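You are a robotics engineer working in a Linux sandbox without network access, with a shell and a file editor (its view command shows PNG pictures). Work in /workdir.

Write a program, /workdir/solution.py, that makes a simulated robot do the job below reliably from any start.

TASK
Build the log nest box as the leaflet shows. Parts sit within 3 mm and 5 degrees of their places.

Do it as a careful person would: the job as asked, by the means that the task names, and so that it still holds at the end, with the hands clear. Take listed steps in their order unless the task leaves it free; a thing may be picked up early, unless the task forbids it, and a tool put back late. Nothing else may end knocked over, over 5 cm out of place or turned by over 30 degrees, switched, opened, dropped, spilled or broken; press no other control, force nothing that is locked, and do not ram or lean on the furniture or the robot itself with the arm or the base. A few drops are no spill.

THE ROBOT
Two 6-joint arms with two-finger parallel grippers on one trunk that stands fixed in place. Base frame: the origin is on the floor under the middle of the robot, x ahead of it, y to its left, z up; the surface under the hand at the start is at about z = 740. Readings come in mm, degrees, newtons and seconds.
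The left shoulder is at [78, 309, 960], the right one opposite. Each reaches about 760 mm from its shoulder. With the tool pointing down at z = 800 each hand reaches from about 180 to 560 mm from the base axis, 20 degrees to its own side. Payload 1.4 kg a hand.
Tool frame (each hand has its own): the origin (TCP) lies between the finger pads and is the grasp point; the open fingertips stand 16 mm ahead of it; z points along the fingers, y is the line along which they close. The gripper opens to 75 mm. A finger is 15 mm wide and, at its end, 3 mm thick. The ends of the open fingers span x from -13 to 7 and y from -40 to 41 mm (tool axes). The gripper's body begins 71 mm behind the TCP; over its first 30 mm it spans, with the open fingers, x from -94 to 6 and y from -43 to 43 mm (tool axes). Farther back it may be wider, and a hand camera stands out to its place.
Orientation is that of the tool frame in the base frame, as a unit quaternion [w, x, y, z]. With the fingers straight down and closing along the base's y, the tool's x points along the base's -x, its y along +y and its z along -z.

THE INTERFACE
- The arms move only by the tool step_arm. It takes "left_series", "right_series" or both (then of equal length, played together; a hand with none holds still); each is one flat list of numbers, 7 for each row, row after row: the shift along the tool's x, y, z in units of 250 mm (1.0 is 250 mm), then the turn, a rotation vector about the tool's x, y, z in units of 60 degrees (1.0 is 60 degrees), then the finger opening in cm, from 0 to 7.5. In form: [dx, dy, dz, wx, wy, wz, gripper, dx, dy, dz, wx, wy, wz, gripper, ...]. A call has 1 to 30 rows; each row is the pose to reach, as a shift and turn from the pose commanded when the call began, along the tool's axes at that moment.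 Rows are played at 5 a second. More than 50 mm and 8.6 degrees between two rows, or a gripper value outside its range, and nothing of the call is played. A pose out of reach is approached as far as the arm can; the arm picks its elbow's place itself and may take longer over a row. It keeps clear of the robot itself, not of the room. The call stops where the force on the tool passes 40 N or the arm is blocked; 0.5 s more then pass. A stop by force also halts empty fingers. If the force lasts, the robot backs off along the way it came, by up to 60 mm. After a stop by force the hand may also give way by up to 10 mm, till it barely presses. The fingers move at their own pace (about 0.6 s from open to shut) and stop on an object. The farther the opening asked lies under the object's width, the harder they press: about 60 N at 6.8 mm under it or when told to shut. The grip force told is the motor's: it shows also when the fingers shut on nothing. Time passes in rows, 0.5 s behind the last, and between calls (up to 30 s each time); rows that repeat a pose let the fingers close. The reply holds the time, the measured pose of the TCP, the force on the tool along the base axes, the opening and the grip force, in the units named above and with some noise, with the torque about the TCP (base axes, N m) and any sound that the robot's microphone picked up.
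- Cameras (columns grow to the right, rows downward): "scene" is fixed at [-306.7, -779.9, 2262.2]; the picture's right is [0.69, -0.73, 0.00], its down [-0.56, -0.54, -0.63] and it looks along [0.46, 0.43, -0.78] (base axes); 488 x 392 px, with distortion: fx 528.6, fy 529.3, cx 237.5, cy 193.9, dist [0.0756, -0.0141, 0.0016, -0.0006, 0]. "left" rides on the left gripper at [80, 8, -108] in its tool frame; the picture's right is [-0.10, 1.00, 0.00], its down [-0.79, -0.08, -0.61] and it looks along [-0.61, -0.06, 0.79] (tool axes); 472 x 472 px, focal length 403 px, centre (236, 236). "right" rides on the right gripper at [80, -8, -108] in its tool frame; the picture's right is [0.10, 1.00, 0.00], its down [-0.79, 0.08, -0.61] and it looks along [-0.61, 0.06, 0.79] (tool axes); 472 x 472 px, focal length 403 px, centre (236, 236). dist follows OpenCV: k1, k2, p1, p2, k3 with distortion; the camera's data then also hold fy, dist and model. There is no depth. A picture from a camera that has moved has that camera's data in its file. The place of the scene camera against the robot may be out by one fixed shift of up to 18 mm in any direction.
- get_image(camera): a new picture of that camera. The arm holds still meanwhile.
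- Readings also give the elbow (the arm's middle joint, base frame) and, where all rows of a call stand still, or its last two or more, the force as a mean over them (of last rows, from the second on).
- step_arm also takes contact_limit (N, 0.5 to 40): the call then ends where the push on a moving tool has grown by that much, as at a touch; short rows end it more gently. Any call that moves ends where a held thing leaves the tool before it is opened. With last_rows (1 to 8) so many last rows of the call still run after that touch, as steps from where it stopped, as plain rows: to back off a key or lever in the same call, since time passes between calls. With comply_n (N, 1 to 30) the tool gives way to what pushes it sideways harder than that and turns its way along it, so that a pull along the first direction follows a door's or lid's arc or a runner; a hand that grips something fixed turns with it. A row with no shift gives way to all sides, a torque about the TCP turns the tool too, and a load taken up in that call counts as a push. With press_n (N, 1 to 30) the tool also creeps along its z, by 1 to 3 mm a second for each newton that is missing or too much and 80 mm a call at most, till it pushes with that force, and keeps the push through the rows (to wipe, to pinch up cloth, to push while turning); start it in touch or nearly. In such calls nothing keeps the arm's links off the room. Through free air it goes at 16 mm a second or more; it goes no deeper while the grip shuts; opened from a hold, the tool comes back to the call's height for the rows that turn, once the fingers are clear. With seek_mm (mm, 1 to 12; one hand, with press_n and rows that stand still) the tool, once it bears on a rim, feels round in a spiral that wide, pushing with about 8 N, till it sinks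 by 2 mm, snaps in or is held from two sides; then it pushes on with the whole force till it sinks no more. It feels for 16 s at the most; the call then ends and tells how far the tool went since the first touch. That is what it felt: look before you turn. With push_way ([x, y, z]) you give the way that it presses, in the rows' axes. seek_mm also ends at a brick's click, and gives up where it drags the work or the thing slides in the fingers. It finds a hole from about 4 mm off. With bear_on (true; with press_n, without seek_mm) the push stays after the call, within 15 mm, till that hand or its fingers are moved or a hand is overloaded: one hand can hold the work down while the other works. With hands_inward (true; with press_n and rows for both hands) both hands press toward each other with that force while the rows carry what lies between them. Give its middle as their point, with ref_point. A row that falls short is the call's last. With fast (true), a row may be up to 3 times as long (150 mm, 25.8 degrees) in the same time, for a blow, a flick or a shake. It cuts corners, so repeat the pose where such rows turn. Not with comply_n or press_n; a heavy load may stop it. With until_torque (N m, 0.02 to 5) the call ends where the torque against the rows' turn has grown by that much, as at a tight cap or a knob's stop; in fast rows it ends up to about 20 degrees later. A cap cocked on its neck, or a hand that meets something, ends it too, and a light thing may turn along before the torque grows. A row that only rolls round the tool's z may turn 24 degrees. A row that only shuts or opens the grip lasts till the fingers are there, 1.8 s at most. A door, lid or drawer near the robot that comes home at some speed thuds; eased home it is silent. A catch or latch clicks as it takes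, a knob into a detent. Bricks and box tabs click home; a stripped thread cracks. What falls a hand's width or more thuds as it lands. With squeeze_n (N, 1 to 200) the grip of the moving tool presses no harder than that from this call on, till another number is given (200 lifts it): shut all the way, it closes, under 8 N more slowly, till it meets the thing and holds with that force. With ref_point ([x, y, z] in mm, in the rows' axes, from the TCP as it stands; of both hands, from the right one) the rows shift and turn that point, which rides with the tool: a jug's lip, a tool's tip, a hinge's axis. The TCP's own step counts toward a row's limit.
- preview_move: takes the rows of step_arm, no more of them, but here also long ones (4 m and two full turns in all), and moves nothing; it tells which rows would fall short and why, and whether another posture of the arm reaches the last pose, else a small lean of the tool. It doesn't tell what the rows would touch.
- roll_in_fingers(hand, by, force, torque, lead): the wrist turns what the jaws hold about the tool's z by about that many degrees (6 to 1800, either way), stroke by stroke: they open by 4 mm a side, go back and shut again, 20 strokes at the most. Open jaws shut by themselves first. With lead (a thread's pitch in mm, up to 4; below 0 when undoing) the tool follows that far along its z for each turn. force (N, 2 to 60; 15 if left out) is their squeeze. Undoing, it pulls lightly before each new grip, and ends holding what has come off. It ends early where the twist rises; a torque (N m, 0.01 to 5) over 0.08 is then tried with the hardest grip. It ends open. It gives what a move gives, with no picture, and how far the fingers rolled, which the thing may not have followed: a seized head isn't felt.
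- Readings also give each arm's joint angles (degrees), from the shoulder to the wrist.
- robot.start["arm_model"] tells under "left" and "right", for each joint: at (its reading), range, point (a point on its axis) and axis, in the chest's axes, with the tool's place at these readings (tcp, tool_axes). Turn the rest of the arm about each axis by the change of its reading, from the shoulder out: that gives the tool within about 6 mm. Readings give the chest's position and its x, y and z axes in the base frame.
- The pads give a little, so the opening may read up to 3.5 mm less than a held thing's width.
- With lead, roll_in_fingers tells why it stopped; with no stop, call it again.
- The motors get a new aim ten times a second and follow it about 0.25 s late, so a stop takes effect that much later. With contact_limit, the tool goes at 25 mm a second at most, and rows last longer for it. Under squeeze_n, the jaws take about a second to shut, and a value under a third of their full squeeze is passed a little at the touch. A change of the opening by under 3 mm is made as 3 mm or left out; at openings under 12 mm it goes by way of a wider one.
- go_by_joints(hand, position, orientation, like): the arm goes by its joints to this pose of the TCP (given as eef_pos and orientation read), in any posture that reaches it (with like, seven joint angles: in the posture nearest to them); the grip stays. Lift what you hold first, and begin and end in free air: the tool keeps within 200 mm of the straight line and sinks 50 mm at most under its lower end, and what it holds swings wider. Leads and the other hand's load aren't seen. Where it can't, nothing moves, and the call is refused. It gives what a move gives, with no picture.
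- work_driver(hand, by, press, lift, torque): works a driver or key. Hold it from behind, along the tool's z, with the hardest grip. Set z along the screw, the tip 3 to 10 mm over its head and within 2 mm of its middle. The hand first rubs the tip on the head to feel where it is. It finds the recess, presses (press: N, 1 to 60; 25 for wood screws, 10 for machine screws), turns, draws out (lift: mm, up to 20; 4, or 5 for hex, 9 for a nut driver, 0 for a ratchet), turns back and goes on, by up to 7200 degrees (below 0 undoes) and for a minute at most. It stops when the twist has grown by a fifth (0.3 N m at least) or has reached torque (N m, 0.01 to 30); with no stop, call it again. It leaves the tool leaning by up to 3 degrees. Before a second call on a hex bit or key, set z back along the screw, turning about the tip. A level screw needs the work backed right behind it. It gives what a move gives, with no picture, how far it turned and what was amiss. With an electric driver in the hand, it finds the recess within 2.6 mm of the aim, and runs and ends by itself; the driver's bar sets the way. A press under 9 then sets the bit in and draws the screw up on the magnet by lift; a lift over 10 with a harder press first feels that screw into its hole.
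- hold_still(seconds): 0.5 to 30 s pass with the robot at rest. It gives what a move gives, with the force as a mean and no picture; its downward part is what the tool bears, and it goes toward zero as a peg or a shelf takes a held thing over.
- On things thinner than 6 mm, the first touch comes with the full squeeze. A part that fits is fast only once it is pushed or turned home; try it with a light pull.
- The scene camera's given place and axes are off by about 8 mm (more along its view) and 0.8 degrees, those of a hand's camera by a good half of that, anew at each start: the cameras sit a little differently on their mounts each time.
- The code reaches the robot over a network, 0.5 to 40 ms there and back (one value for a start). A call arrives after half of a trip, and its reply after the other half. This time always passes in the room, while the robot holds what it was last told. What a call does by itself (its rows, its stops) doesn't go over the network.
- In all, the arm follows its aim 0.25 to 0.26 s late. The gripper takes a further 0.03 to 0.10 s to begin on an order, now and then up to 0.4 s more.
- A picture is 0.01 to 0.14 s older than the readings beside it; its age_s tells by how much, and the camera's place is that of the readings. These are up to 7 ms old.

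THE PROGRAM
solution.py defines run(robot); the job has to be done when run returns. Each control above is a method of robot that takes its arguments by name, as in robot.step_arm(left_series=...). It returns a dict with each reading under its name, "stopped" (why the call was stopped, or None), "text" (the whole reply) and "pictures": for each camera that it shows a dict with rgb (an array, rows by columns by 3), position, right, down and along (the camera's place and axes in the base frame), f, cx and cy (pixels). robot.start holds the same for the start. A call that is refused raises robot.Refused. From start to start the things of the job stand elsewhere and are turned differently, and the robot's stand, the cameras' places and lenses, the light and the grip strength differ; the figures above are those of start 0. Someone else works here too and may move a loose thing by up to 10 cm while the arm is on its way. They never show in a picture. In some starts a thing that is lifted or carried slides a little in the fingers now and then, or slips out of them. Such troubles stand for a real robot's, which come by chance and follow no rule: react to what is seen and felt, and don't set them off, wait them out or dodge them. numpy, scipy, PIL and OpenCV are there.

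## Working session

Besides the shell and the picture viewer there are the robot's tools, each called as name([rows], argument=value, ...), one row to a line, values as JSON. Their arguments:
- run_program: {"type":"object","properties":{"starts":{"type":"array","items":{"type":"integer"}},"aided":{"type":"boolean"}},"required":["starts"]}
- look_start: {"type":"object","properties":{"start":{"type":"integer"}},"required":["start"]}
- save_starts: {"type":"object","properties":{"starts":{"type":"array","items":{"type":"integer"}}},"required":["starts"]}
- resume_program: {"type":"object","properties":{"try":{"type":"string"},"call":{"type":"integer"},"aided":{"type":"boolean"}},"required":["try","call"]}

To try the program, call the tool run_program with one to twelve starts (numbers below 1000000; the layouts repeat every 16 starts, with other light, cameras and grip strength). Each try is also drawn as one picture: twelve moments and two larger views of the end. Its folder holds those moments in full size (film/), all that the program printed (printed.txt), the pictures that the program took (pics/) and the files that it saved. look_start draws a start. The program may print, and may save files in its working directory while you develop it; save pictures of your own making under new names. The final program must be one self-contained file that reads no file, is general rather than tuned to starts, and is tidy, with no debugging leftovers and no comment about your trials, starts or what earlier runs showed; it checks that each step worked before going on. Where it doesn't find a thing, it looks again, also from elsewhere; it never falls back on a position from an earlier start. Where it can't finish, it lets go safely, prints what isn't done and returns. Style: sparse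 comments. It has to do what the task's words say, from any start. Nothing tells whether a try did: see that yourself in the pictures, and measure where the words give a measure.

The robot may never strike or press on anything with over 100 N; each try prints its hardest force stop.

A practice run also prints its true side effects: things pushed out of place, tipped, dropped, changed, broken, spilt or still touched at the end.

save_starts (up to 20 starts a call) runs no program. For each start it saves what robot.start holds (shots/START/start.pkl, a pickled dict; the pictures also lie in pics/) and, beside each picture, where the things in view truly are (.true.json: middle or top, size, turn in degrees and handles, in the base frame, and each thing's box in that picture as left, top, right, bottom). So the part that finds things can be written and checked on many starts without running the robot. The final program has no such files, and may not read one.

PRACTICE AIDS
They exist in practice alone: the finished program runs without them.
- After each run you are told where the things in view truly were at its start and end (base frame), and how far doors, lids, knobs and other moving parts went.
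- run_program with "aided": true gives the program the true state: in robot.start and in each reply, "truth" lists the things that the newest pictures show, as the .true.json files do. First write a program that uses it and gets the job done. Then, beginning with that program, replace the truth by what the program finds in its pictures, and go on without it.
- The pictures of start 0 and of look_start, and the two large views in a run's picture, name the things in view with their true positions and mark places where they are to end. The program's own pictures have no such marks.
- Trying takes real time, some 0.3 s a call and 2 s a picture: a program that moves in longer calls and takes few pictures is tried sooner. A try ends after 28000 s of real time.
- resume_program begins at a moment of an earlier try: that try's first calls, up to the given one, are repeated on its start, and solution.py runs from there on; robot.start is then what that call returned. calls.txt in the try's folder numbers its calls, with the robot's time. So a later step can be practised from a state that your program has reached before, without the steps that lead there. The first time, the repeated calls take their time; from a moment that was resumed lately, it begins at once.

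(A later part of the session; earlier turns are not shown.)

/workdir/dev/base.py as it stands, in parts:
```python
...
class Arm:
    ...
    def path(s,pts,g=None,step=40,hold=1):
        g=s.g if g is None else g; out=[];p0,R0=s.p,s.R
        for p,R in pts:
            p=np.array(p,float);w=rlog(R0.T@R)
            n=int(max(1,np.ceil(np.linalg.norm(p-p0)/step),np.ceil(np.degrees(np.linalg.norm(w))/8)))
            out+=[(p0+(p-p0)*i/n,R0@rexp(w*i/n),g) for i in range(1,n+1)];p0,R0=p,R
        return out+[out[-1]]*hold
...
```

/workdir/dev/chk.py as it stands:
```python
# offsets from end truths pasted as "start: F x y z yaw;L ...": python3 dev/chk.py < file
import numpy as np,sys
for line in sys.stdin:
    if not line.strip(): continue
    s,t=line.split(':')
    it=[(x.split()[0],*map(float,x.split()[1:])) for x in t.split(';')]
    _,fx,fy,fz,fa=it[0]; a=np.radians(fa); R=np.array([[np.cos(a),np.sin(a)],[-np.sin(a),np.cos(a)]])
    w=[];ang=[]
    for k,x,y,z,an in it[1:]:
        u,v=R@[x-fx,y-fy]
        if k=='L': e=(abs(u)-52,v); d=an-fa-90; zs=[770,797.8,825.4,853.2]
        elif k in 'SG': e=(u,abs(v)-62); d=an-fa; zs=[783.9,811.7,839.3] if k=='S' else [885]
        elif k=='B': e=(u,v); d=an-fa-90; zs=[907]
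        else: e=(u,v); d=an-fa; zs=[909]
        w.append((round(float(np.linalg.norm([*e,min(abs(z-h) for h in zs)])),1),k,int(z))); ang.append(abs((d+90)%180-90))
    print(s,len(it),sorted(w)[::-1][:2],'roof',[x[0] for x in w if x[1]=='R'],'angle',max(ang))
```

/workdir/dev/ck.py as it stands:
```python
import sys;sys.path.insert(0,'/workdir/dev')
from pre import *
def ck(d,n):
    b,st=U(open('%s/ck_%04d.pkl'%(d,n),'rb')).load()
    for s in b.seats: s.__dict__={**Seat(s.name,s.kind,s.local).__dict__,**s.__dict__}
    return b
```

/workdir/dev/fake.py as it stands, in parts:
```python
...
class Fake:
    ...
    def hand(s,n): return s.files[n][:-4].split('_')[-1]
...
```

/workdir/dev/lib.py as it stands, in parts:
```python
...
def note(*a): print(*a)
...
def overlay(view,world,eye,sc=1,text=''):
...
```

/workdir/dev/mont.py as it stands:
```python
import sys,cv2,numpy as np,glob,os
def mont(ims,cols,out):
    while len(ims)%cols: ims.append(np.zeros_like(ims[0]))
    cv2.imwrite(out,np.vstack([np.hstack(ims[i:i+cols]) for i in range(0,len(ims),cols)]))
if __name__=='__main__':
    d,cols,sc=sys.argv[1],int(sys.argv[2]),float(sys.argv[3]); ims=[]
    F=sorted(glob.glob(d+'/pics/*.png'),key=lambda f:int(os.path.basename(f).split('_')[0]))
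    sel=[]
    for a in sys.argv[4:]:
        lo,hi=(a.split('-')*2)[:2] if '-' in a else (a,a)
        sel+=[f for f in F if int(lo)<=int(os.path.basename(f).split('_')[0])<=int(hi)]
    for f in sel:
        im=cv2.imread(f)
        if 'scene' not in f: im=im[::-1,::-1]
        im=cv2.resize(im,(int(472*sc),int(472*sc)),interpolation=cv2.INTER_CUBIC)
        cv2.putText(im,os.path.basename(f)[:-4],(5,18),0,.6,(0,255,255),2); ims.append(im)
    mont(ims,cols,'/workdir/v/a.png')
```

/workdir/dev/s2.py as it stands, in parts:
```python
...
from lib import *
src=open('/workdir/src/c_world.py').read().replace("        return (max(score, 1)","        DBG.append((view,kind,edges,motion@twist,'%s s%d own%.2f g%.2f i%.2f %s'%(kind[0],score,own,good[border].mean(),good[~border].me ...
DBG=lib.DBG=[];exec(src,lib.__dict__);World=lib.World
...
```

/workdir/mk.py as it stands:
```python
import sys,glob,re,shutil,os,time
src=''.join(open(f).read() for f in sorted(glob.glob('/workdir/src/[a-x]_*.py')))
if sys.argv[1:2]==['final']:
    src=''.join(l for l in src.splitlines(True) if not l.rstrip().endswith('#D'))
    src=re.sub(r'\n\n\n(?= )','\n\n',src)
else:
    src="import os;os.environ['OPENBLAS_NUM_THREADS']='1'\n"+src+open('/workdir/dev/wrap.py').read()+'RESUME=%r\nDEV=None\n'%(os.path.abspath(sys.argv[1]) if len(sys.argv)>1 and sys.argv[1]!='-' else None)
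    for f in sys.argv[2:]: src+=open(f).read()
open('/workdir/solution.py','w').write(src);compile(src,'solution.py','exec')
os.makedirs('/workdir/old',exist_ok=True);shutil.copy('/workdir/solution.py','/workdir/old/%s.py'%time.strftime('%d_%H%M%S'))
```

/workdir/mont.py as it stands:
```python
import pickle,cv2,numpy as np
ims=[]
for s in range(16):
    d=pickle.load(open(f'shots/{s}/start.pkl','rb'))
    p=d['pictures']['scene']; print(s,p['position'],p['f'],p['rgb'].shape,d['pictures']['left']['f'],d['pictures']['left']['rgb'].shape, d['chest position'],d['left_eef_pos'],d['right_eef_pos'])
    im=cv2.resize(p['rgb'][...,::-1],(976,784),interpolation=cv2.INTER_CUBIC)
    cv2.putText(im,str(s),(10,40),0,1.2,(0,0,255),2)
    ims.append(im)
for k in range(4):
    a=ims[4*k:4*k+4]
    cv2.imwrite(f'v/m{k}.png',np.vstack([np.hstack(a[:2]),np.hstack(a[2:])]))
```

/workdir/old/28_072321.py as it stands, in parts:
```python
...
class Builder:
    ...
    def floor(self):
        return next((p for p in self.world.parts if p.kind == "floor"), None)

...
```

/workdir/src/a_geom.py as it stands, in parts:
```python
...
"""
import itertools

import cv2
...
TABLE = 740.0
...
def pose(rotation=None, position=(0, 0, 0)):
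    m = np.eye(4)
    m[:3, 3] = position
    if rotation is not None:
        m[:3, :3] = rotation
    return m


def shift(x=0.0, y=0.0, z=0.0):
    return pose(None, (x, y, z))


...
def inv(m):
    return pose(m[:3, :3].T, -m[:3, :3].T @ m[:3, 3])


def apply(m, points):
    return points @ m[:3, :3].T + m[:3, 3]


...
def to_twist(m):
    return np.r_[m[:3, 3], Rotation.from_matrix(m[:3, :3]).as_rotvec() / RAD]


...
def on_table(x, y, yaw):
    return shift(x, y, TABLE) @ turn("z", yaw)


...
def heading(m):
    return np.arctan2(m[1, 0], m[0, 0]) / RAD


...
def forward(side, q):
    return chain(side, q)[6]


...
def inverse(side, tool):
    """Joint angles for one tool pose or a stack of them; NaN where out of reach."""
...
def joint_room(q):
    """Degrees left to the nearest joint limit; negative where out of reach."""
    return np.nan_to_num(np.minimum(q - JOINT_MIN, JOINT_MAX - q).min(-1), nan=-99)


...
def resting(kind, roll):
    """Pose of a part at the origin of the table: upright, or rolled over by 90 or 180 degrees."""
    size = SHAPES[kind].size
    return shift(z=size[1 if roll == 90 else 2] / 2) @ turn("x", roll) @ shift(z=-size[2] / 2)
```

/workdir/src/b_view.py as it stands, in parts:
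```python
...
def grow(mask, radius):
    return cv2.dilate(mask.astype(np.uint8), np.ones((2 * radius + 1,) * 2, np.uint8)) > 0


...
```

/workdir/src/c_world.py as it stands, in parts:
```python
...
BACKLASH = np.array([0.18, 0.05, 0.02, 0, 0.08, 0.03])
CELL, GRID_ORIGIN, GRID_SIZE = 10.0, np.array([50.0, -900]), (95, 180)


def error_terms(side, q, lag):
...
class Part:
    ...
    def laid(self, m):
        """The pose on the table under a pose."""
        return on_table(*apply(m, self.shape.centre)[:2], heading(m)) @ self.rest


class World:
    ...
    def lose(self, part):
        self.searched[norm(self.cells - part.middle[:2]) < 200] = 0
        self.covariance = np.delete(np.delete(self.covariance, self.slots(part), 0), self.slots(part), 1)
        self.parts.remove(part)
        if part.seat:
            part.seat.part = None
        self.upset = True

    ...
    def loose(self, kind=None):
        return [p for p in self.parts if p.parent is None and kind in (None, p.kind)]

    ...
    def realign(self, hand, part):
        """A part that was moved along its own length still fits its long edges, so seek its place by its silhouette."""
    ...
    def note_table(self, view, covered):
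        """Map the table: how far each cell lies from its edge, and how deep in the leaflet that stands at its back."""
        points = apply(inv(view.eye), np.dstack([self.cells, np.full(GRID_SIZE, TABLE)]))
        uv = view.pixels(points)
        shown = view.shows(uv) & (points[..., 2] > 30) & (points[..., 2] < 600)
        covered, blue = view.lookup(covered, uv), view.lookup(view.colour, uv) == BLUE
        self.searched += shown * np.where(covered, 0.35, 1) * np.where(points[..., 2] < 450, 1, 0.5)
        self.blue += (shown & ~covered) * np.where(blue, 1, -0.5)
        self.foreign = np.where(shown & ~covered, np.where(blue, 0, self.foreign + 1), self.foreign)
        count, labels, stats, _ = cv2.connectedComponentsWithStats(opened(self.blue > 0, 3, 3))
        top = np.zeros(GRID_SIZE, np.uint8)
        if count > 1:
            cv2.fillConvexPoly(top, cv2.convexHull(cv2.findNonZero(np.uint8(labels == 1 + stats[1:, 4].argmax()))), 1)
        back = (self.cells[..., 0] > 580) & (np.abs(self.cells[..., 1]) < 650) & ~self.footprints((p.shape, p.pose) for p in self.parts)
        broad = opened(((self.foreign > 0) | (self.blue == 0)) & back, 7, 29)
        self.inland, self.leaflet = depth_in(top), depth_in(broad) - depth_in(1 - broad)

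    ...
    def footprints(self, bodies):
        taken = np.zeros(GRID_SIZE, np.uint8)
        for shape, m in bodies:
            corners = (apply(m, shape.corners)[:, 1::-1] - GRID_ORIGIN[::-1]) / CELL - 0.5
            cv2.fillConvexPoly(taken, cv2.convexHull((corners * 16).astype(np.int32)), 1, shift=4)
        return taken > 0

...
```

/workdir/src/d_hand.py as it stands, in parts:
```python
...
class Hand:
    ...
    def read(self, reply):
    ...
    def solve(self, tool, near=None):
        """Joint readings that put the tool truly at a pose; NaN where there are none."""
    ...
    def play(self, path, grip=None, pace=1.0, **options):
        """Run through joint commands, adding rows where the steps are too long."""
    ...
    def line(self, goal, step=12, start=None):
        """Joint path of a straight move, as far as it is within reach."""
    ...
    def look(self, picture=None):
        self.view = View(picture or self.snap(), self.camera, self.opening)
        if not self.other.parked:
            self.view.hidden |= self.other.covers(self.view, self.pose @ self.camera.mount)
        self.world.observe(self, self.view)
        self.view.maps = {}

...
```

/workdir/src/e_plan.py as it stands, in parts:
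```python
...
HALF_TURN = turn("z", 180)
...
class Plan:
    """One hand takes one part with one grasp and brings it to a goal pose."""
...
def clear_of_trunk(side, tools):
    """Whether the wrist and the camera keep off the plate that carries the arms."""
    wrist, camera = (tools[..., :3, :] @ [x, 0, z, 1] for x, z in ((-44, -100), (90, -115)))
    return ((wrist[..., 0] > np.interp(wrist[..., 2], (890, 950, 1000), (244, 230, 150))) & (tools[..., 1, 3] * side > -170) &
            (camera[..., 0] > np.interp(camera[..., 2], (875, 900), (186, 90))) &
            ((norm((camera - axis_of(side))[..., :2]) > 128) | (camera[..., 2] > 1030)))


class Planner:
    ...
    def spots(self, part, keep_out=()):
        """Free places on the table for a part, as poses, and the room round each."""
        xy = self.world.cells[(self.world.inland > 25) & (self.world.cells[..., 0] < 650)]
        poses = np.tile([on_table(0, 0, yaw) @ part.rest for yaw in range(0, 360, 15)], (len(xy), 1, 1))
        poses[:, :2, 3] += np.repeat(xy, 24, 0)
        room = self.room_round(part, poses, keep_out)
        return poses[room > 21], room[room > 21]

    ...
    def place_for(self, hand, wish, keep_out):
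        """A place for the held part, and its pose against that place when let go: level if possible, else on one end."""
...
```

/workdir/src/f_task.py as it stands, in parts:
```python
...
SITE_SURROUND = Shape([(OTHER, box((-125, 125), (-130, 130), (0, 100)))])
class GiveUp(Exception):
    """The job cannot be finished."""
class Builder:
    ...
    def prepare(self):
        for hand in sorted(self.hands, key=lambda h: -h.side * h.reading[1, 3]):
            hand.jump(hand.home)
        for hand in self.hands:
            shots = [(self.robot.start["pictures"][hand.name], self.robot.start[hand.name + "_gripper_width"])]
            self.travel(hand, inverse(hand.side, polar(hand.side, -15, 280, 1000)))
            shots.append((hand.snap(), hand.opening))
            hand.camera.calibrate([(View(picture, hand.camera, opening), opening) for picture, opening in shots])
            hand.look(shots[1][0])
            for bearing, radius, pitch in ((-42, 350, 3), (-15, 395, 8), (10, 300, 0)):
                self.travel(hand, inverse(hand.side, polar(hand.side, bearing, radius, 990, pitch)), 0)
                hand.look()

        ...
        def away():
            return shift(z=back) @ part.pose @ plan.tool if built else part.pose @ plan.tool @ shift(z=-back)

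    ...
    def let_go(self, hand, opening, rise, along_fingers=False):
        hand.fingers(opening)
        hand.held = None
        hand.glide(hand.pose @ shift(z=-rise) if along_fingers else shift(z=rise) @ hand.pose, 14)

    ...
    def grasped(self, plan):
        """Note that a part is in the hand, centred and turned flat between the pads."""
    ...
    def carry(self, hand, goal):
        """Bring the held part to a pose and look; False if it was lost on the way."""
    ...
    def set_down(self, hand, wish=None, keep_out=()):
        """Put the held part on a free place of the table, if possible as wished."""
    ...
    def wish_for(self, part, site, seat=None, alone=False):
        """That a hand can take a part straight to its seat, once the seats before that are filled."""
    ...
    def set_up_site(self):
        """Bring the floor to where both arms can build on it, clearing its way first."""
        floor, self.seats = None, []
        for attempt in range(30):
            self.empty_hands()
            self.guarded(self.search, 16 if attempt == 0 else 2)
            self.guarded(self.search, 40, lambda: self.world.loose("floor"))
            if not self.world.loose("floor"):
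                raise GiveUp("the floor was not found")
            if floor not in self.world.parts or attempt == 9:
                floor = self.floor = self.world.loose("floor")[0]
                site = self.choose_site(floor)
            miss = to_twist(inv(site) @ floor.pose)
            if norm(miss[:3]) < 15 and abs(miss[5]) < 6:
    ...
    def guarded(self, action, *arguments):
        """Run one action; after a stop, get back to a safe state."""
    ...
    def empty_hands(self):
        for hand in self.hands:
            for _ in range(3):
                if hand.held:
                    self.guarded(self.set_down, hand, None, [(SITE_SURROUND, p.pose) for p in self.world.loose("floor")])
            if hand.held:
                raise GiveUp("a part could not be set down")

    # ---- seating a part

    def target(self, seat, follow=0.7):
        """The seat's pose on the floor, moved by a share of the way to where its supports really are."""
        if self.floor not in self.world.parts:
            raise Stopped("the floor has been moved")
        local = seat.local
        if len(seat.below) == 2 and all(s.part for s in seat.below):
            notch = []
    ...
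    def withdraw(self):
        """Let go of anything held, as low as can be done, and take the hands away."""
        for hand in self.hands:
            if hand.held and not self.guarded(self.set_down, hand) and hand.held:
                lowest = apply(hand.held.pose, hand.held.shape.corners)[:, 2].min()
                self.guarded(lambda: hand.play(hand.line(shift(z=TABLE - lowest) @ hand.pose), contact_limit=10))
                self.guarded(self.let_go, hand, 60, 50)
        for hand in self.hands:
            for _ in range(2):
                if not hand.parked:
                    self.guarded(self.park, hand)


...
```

```bash
cd /workdir && cat dev/lib.py | head -50; cat > dev/r405.py <<'E'
import sys;sys.path.insert(0,'/workdir/dev')
from ck import *
import json
lib.note=lambda *a:print('   ',*a)
b=ck('runs/028_start405',450);w=b.world;h=b.hands[1]
b.floor.local=on_table(427,-1,heading(b.floor.local))@resting('floor',0)
def load(n):
    j=json.load(open('runs/027_start405/pics/%d_right.json'%n));j['rgb']=cv2.imread('runs/027_start405/pics/%d_right.png'%n)[...,::-1].copy()
    return j
st=pickle.load(open('runs/028_start405/start.pkl','rb'))
p0=st['pictures']['right'];E0=pose(np.array([p0['right'],p0['down'],p0['along']]).T,p0['position'])
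T0=pose(Rotation.from_quat(np.roll(st['right_orientation'],-1)).as_matrix(),st['right_eef_pos']);M=inv(T0)@E0
def at(n,opening):
    j=load(n);E=pose(Rotation.from_matrix(np.array([j['right'],j['down'],j['along']]).T).as_matrix(),j['position'])
    T=E@inv(M)
    h.aim=inverse(-1,T)
    h.read({'right_orientation':np.roll(Rotation.from_matrix(T[:3,:3]).as_quat(),1),'right_eef_pos':T[:3,3],'right_gripper_width':opening})
    print(n,'q',h.joints.round(1),'room %.1f'%joint_room(h.joints),T[:3,3].round(1))
    return j
roof=w.loose('roof')[0]
h.look(at(468,0));print(roof.middle,roof in w.parts,h.view.quality)
roof=w.loose('roof')[0]
h.look(at(472,32));w.realign(h,roof);print(roof.middle,roof.quality,h.view.quality)
tool=inv(roof.pose)@h.pose@shift(z=45);print('tool',tool.round(2))
g=roof.grasps;i=np.abs(g.tool-tool)[:,:3].__mul__([30,30,30,1]).sum((1,2)).argmin();print(i,g.cost[i],g.lifts[i],g.tool[i].round(2))
plan=Plan(h,roof,g,i)
q=h.solve(roof.pose@plan.tool);print('grasp q',q,joint_room(q))
T=forward(-1,q);h.aim=q;h.read({'right_orientation':np.roll(Rotation.from_matrix(T[:3,:3]).as_quat(),1),'right_eef_pos':T[:3,3],'right_gripper_width':13.5})
b.grasped(plan);before=roof.local
j=at(476,13.5);h.look(j);w.realign(h,roof);print('in hand',to_twist(inv(before)@roof.local).round(1),roof.quality,roof.middle)
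mont([overlay(h.view,w,h.view.eye,1.5,'')],1,'/workdir/v/a.png')
sp,room=b.planner.spots(roof);print('spots',len(sp))
t=time.time();print(b.planner.place_for(h,None,[]),time.time()-t)
seat=b.seats[-1]
for flip in (np.eye(4),HALF_TURN):
    q=h.solve(shift(z=40)@b.target(seat)@flip@inv(roof.local));print(q,joint_room(q))
pickle.dump((w.foreign,w.inland,w.leaflet,w.blue),open('/tmp/maps.pkl','wb'))
E
python3 dev/r405.py
```

```text
import os;os.environ['OPENBLAS_NUM_THREADS']='1'
import pickle,time,json,sys,glob
for f in sorted(glob.glob('/workdir/src/[a-x]_*.py')): exec(compile(open(f).read(),f,'exec'))
np.set_printoptions(precision=2,suppress=True,linewidth=200)
from mont import mont
def note(*a): print(*a)
def truth(s):
    T={}
    for c in ['scene','left','right']:
        for t in json.load(open(f'/workdir/shots/{s}/pics/000_{c}.true.json'))['things']:
            n={'nest box floor':'floor','long log':'long','short log':'short','holed gable':'gable','plain gable':'gable'}[t['name']]
            T[tuple(t['centre'])]=(n,np.array([*t['centre'][:2],t['yaw']],float),t['name'])
    return list(T.values())
def overlay(view,world,eye,sc=1,text=''):
    im=cv2.resize(view.rgb[...,::-1].astype(np.uint8),None,fx=sc,fy=sc,interpolation=cv2.INTER_CUBIC)
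    P=[p for p in world.parts if World.in_sight(view,p)]
    if P:
        e=view.edges([(p.shape,inv(eye)@p.pose) for p in P],range(len(P)),4 if sc==1 else 3)
        col=dict(long=(0,0,255),short=(255,0,255),gable=(0,140,0),ridge=(0,255,255),floor=(255,255,0),roof=(255,255,255))
        for u,b in zip(e.uv,e.body): cv2.circle(im,tuple(np.round(((u+.5)*sc-.5)*8).astype(int)),5,(0,0,0) if P[b].roll else col[P[b].kind],-1,cv2.LINE_AA,3)
    im=np.ascontiguousarray(im[::-1,::-1]);cv2.putText(im,text,(5,18),0,.55,(0,255,255),2);return im
468 q [ 18.5  14.4  95.4  74.2 107.2  -4.2] room 10.8 [ 338.7 -262.   960.7]
[ 559.78 -286.04  782.38] True 0.861271676300578
472 q [-3.1 60.8 38.4 83.3 91.3 92.7] room 1.7 [ 554.8 -286.8  867.6]
[ 560.13 -285.93  782.38] 0.9966555183946488 0.9966555183946488
tool [[ 1.    0.   -0.    4.6 ]
 [ 0.   -1.   -0.01 -0.83]
 [-0.    0.01 -1.   85.46]
 [ 0.    0.    0.    1.  ]]
17 1.2142857142857142 True [[ 1.  -0.   0.   6. ]
 [-0.  -1.   0.  -0. ]
 [ 0.   0.  -1.  82.2]
 [ 0.   0.   0.   1. ]]
grasp q [-3.03 62.08 46.96 74.24 91.21 93.09] 10.759208401742228
476 q [-3.2 62.8 36.9 84.7 91.5 92.9] room 0.3 [ 551.4 -287.5  857.6]
in hand [ 1.5 -0.1  0.3 -0.1 -0.1 -0. ] 0.9881889763779528 [ 557.13 -286.49  820.65]
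spots 7714
(array([[  -0.,    1.,    0.,  385.],
       [  -1.,   -0.,    0., -225.],
       [   0.,    0.,    1.,  740.],
       [   0.,    0.,    0.,    1.]]), array([[1., 0., 0., 0.],
       [0., 1., 0., 0.],
       [0., 0., 1., 0.],
       [0., 0., 0., 1.]])) 0.183211088180542
[  41.54   44.67   40.29   97.73   90.75 -134.32] -21.31708561466175
[36.25   nan   nan   nan 90.07 34.94] -99.0
```

```bash
cd /workdir && cat >> dev/r405.py <<'E'
class Fake:
    class Refused(Exception): pass
    def step_arm(s,**k): print('step',len(k['right_series'])//7); raise KeyboardInterrupt
h.robot=b.robot=Fake()
for k in range(6):
    t=time.time()
    try: print(b.set_down(h,b.wish_for(roof,b.floor.pose,seat) if k%2 else None,[(SITE_SURROUND,b.floor.pose)]))
    except KeyboardInterrupt: pass
    print(time.time()-t)
from PIL import Image
f=(w.foreign>0)*1.;im=np.dstack([f*255,np.clip(w.inland,0,100)*2.5,(w.leaflet>0)*255]).astype(np.uint8)
Image.fromarray(im[::-1,::-1]).resize((180*6,95*6),0).save('/workdir/v/map.png')
E
python3 dev/r405.py | tail -14
```

```text
 [ 0.   0.   0.   1. ]]
grasp q [-3.03 62.08 46.96 74.24 91.21 93.09] 10.759208401742228
476 q [-3.2 62.8 36.9 84.7 91.5 92.9] room 0.3 [ 551.4 -287.5  857.6]
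in hand [ 1.5 -0.1  0.3 -0.1 -0.1 -0. ] 0.9881889763779528 [ 557.13 -286.49  820.65]
spots 7714
(array([[  -0.,    1.,    0.,  385.],
       [  -1.,   -0.,    0., -225.],
       [   0.,    0.,    1.,  740.],
       [   0.,    0.,    0.,    1.]]), array([[1., 0., 0., 0.],
       [0., 1., 0., 0.],
       [0., 0., 1., 0.],
       [0., 0., 0., 1.]])) 0.20733332633972168
[  41.54   44.67   40.29   97.73   90.75 -134.32] -21.31708561466175
[36.25   nan   nan   nan 90.07 34.94] -99.0Traceback (most recent call last):
  File "/workdir/dev/r405.py", line 44, in <module>
    try: print(b.set_down(h,b.wish_for(roof,b.floor.pose,seat) if k%2 else None,[(SITE_SURROUND,b.floor.pose)]))
               ~~~~~~~~~~^^^^^^^^^^^^^^^^^^^^^^^^^^^^^^^^^^^^^^^^^^^^^^^^^^^^^^^^^^^^^^^^^^^^^^^^^^^^^^^^^^^^^^
  File "/workdir/src/f_task.py", line 294, in set_down
    if place is None or not self.carry(hand, shift(z=30) @ place @ lean):
                            ~~~~~~~~~~^^^^^^^^^^^^^^^^^^^^^^^^^^^^^^^^^^
  File "/workdir/src/f_task.py", line 283, in carry
    self.travel(hand, q, exact=True)
    ~~~~~~~~~~~^^^^^^^^^^^^^^^^^^^^^
  File "/workdir/src/f_task.py", line 30, in travel
    self.park(hand.other)
    ~~~~~~~~~^^^^^^^^^^^^
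  File "/workdir/src/f_task.py", line 43, in park
    hand.play(self.planner.route(hand, hand.home))
    ~~~~~~~~~^^^^^^^^^^^^^^^^^^^^^^^^^^^^^^^^^^^^^
  File "/workdir/src/d_hand.py", line 120, in play
    reply = self.robot.step_arm(**{self.name + "_series": np.ravel(series).tolist()}, **options)
            ^^^^^^^^^^^^^^^^^^^
AttributeError: 'NoneType' object has no attribute 'step_arm'
```

View /workdir/v/map.png

```text
The path /workdir/v/map.png does not exist. Please provide a valid path.
```

```bash
cd /workdir && sed -i 's/^h.robot=b.robot=Fake()/h.robot=b.robot=Fake();h.other.joints=h.other.home/' dev/r405.py && python3 dev/r405.py | tail -14
```

```text
[  41.54   44.67   40.29   97.73   90.75 -134.32] -21.31708561466175
[36.25   nan   nan   nan 90.07 34.94] -99.0
step 30
0.2713477611541748
step 30
0.4244415760040283
step 30
0.26071667671203613
step 30
0.41637229919433594
step 30
0.25492048263549805
step 30
0.5737380981445312
```

View /workdir/v/map.png

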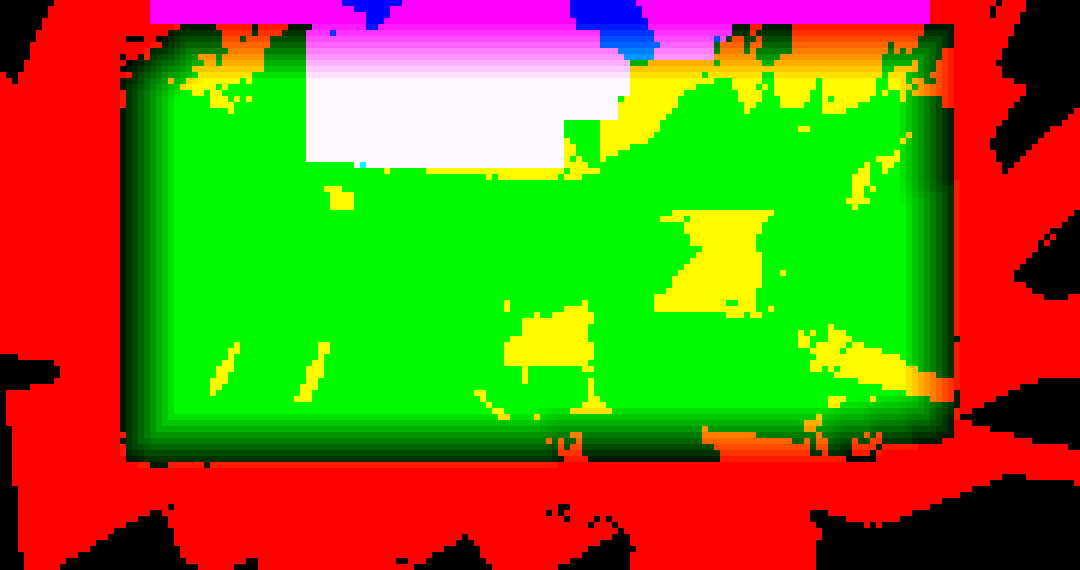

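```bash
cd /workdir && cat >> dev/r405.py <<'E'
def count():
    sp,_=b.planner.spots(roof,[(SITE_SURROUND,b.floor.pose)]);T=sp@inv(roof.local)
    ok=(joint_room(inverse(-1,T))>8)&clear_of_trunk(-1,T);print(len(sp),ok.sum(),np.unique(sp[ok][:,:2,3],axis=0).shape, sp[ok][:,:2,3].min(0),sp[ok][:,:2,3].max(0))
count()
w.foreign[w.footprints([(roof.shape,roof.laid(roof.pose))])]=0;count()
w.foreign[w.cells[...,0]<580]=0;count()
E
python3 dev/r405.py | tail -3; ls runs/027_start400; python3 dev/chk.py <<'E'
400:F 451 22 755 91;L 449 74 798 1;L 451 -30 770 -179;S 388 21 784 91;S 512 23 784 91;L 450 74 770 -179;L 450 -30 798 -179;S 512 23 812 91;S 388 21 839 -89;L 450 -30 825 1;L 449 74 853 -179;S 388 21 812 90;S 512 23 839 91;L 451 -30 853 -179;L 449 74 825 1;G 388 21 885 -89
401:F 411 -29 755 -91;L 409 -81 798 179;L 412 23 770 178;S 348 -27 784 89;L 409 -80 853 -1;L 409 -81 770 178;S 347 -27 812 89;L 411 23 798 179;L 409 -80 825 -1;S 348 -27 839 -91;L 411 24 853 179;L 411 24 825 -1;G 348 -27 885 89;R 409 -29 909 89
402:F 374 5 755 -179;L 425 6 798 90;L 321 5 798 -90;S 374 -57 784 1;S 373 67 784 1;L 322 4 770 -90;L 425 6 825 -89;S 374 -56 812 -179;S 372 68 812 1;L 321 4 853 90;L 426 5 770 90;S 373 67 839 1;S 374 -57 839 1;L 425 5 853 -90;L 321 5 825 -89;G 373 66 885 0
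406:F 403 -45 755 -90;L 402 7 853 0;L 402 6 770 0;S 341 -46 784 90;S 465 -45 784 90;L 402 6 825 0;L 403 -98 770 0;S 465 -45 839 -90;S 465 -45 812 90;L 403 -97 853 0;L 403 -97 798 -180;S 341 -46 812 -89;S 341 -45 839 90;L 403 7 798 0;L 403 -98 825 0;G 341 -45 885 -89
408:F 458 -65 755 -91;L 457 -117 770 179;L 457 -117 825 -1;S 519 -65 784 89;S 395 -65 784 89;L 458 -13 770 -1;L 458 -117 853 179;S 519 -66 812 89;S 395 -65 812 89;L 458 -13 825 179;L 458 -13 798 180;S 396 -64 839 89;S 520 -66 839 89;L 459 -13 853 179;L 456 -117 798 0;G 396 -64 885 -91
409:F 422 -39 755 -92;L 424 13 798 -2;L 424 13 853 -2;S 483 -41 839 88;S 484 -42 784 88;L 419 -91 825 -2;L 424 13 825 -2;S 360 -37 812 88;S 360 -37 784 -92;L 420 -91 798 -2;L 420 -91 853 178;S 484 -42 812 -93;S 360 -36 839 88;L 424 13 770 178;L 420 -91 770 178;G 360 -35 885 88
410:F 420 -57 755 -89;L 418 -4 825 2;L 420 -109 798 -179;S 481 -55 784 -89;S 357 -58 784 -89;L 421 -109 770 -179;L 418 -5 798 1;S 481 -55 812 92;S 357 -58 812 91;L 419 -4 770 2;L 421 -108 825 2;S 482 -55 839 92;S 358 -58 839 -88;L 418 -5 853 1;L 421 -109 853 -179;G 358 -59 885 -88
411:F 411 46 755 -89;L 409 98 825 1;L 412 -6 770 1;S 472 47 784 91;S 348 44 784 91;L 410 98 770 -179;L 412 -7 798 -179;S 349 44 812 91;S 472 47 839 91;L 409 97 798 -179;L 410 98 853 -179;S 473 47 812 -89;S 348 45 839 -89;L 411 -6 853 1;L 411 -6 825 -179;G 349 45 885 -89
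412:F 409 -54 755 87;L 412 -2 798 -3;L 407 -106 770 177;S 471 -56 784 87;S 347 -51 784 87;L 412 -2 770 -3;L 407 -105 825 -3;S 471 -56 812 87;S 471 -56 839 87;L 412 -1 825 177;L 407 -106 798 177;S 348 -50 812 87;S 347 -50 839 -93;L 412 -2 853 177;L 407 -105 853 -3;G 347 -51 885 -93
414:F 388 63 755 -90;L 387 11 853 180;L 388 12 825 -180;S 326 63 812 90;S 326 63 784 90;L 387 115 770 -180;L 388 11 798 -179;S 325 64 839 -90;L 388 11 770 0;L 387 116 825 0;L 388 115 798 -179;R 386 63 909 -90
415:F 447 49 755 -89;L 448 -3 825 -179;L 445 101 770 -179;S 509 50 839 91;S 508 50 784 -89;L 445 101 798 -179;L 448 -3 798 -179;S 385 48 839 91;S 384 48 812 -89;L 445 101 825 1;L 446 101 853 1;S 384 48 784 91;S 508 50 812 92;L 448 -3 853 1;L 448 -3 770 -179;G 384 47 885 91
E
```

```text
5708 16 (8, 2) [ 385. -315.] [ 385. -245.]
12554 1654 (277, 2) [ 385. -465.] [ 585. -225.]
38860 8349 (857, 2) [ 325. -605.] [ 585. -225.]
calls.txt
film
film.png
pics
printed.txt
solution.py
400 16 [(1.9, 'L', 825), (1.9, 'L', 798)] roof [] angle 1.0
401 14 [(2.2, 'S', 812), (2.0, 'R', 909)] roof [2.0] angle 1.0
402 16 [(1.5, 'S', 812), (1.4, 'S', 812)] roof [] angle 1.0
406 16 [(1.5, 'L', 825), (1.4, 'L', 770)] roof [] angle 1.0
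408 16 [(1.5, 'S', 812), (1.5, 'S', 784)] roof [] angle 1.0
409 16 [(1.8, 'G', 885), (1.3, 'L', 825)] roof [] angle 1.0
410 16 [(1.5, 'L', 825), (1.4, 'S', 812)] roof [] angle 1.0
411 16 [(1.5, 'L', 798), (1.4, 'S', 784)] roof [] angle 0.0
412 16 [(1.3, 'S', 839), (1.3, 'S', 812)] roof [] angle 0.0
414 12 [(2.0, 'R', 909), (1.5, 'L', 825)] roof [2.0] angle 1.0
415 16 [(1.4, 'G', 885), (1.2, 'L', 825)] roof [] angle 1.0
```

```bash
cd /workdir && cp -r src src_026 && python3 - <<'E'
import re
def sub(f,a,b):
    s=open(f).read(); assert s.count(a)==1,(f,a,s.count(a)); open(f,'w').write(s.replace(a,b))
sub('src/c_world.py','''np.where(blue, 0, self.foreign + 1), self.foreign)
''','''np.where(blue, 0, self.foreign + 1), self.foreign)
        self.foreign[grow(self.footprints((p.shape, p.pose) for p in self.loose()), 1)] = 0
''')
sub('src/c_world.py','back = (self.cells[..., 0] > 580)','back = (self.cells[..., 0] > BACK_OF_TABLE)')
sub('src/c_world.py','CELL, GRID_ORIGIN, GRID_SIZE = 10.0, np.array([50.0, -900]), (95, 180)\n','CELL, GRID_ORIGIN, GRID_SIZE = 10.0, np.array([50.0, -900]), (95, 180)\nBACK_OF_TABLE = 580\n')
sub('src/f_task.py','''            if place is None or not self.carry(hand, shift(z=30) @ place @ lean):
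''','''            if place is None:  # marks on the map may be stale; true ones show again from above the place
                note('! no place', part.kind, part.local, hand.joints)  #D
                world.foreign[world.cells[..., 0] < BACK_OF_TABLE] = 0
            if place is None or not self.carry(hand, shift(z=30) @ place @ lean):
''')
sub('src/f_task.py','''            if hand.held:
                raise GiveUp("a part could not be set down")
''','''            if hand.held:
                self.guarded(self.lower, hand)

    def lower(self, hand):
        """Let the held part down on whatever lies under it; it has to be found anew."""
        part, hand.held = hand.held, None
        way = hand.line(shift(z=TABLE - apply(part.pose, part.shape.corners)[:, 2].min()) @ hand.pose)
        note('! lower', part.kind, part.middle)  #D
        self.world.lose(part)
        with contextlib.suppress(Stopped, self.robot.Refused):
            hand.play(way, contact_limit=10)
        self.let_go(hand, min(hand.opening + 16, 75), 50)
''')
sub('src/f_task.py','''        for hand in self.hands:
            if hand.held and not self.guarded(self.set_down, hand) and hand.held:
                lowest = apply(hand.held.pose, hand.held.shape.corners)[:, 2].min()
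                self.guarded(lambda: hand.play(hand.line(shift(z=TABLE - lowest) @ hand.pose), contact_limit=10))
                self.guarded(self.let_go, hand, 60, 50)
''','''        self.empty_hands()
''')
sub('src/f_task.py','"""Let go of anything held, as low as can be done, and take the hands away."""','"""Set down anything held and take the hands away."""')
sub('src/a_geom.py','import itertools\n','import contextlib\nimport itertools\n')
E
python3 mk.py; cat dev/sm.py; cat dev/tr.py
```

```text
import sys,re,glob,numpy as np
np.set_printoptions(precision=1,suppress=True,linewidth=200)
vec=lambda l:np.array(re.search(r'\[(.*?)\]',l)[1].split(),float)
S={k:[] for k in('above','felt','down','released','in hand','at grasp')};first=[]
for d in sys.argv[1:]:
    L=open(d+'/notes.txt').read().splitlines();out=[];cur=None;srch=0
    for l in L:
        n,_,r=l.partition(' ')
        if not n.isdigit():
            if 'Error' in l or 'GiveUp:' in l: out.append(l[-90:])
            continue
        for k in S:
            if r.startswith(k+' ['): S[k].append(vec(r))
        if r.startswith('search'): srch+=1;continue
        if srch: out.append('s%d'%srch);srch=0
        if r.startswith('---'):
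            w=r.split();out.append('\n  %s:%s%s'%(n,w[1][0],w[3] if w[3].isdigit() else w[2][0])+('!' if 'plans 0' in r else r[r.find("('")+2]))
        elif r.startswith('above'): out.append('a')
        elif r.startswith('down'): out.append('D' if vec(r)[[2,5]].max()<3 else 'd')
        elif r.startswith('released'): out.append('' if np.abs(vec(r)).max()<2 else 'REL%s'%vec(r))
        elif r.startswith(('relocate','stand up','hand over','handed','locate','slid','site','STOP ','DROP','SHORT','resync','route','LOST','!')): out.append('<%s %s>'%(n,re.sub(r'array|\s+(?=\s)|\.\d*','',r)[:75]))
        elif r.startswith('pinch') and not 16.5<float(r.split()[2])<18: out.append('<%s %s>'%(n,r))
        elif r.startswith('END'): out.append(r)
    print(d,re.sub(r'\n  (\d+:\w+ (a )+D +)(?=\n)',r' | \1',' '.join(out)).replace('a ','a'))
for k,v in S.items():
    v=np.array(v)
    if len(v):
        if k in('down','felt'): v=v[v[:,2]<3]
        print(k,len(v),'med',np.median(v,0),'sd',v.std(0))
# true offsets of the built parts from their nominal places: python3 dev/tr.py runs
import sys;sys.path.insert(0,'/workdir/dev')
from vw import *
K={'long log':'long','short log':'short','holed gable':'gable','plain gable':'gable','green roof':'roof','nest box floor':'floor'}
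A=[]
for d in sys.argv[1:]:
    last={};floor=None;names=set()
    for name,kw,o in stream(d+'/log.pkl'):
        T=o.get('truth',[])
        f=[t for t in T if t['name']=='nest box floor']
        if not f: continue
        F=on_table(*f[0]['centre'][:2],f[0]['yaw'])
        if floor is not None and abs(wrap(f[0]['yaw']-heading(floor)))>45: last={}
        floor=F
        for t in T:
            k=K.get(t['name'],'ridge')
            for i,s in enumerate(make_seats(1)):
                if s.kind==k:
                    c=apply(F@s.local,SHAPES[k].centre);e=np.array(t['centre'])-c
                    if norm(e)<9: last[i]=(e,wrap(t['yaw']-heading(F@s.local),180),t['tilt'])
    rows=[[last[i][0] for i in g if i in last] for g in [(2*j,2*j+1) for j in range(8)]+[(16,),(17,)]]
    m=np.array([np.mean(r,0) if r else [np.nan]*3 for r in rows]);A.append(m)
    print(d[5:],'x',*['%4.1f'%v for v in m[:,0]],'| y',*['%4.1f'%v for v in m[:,1]],'| z',*['%.0f'%v for v in m[-4:,2]],'| max %.1f'%max([norm(v[0]) for v in last.values()]+[0]),'yaw',max([abs(v[1]) for v in last.values()]+[0]).__round__(),'tilt',max([v[2] for v in last.values()]+[0]),len(last))
import warnings;warnings.simplefilter('ignore')
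print('mean',np.nanmean(A,0).T.round(1))
```

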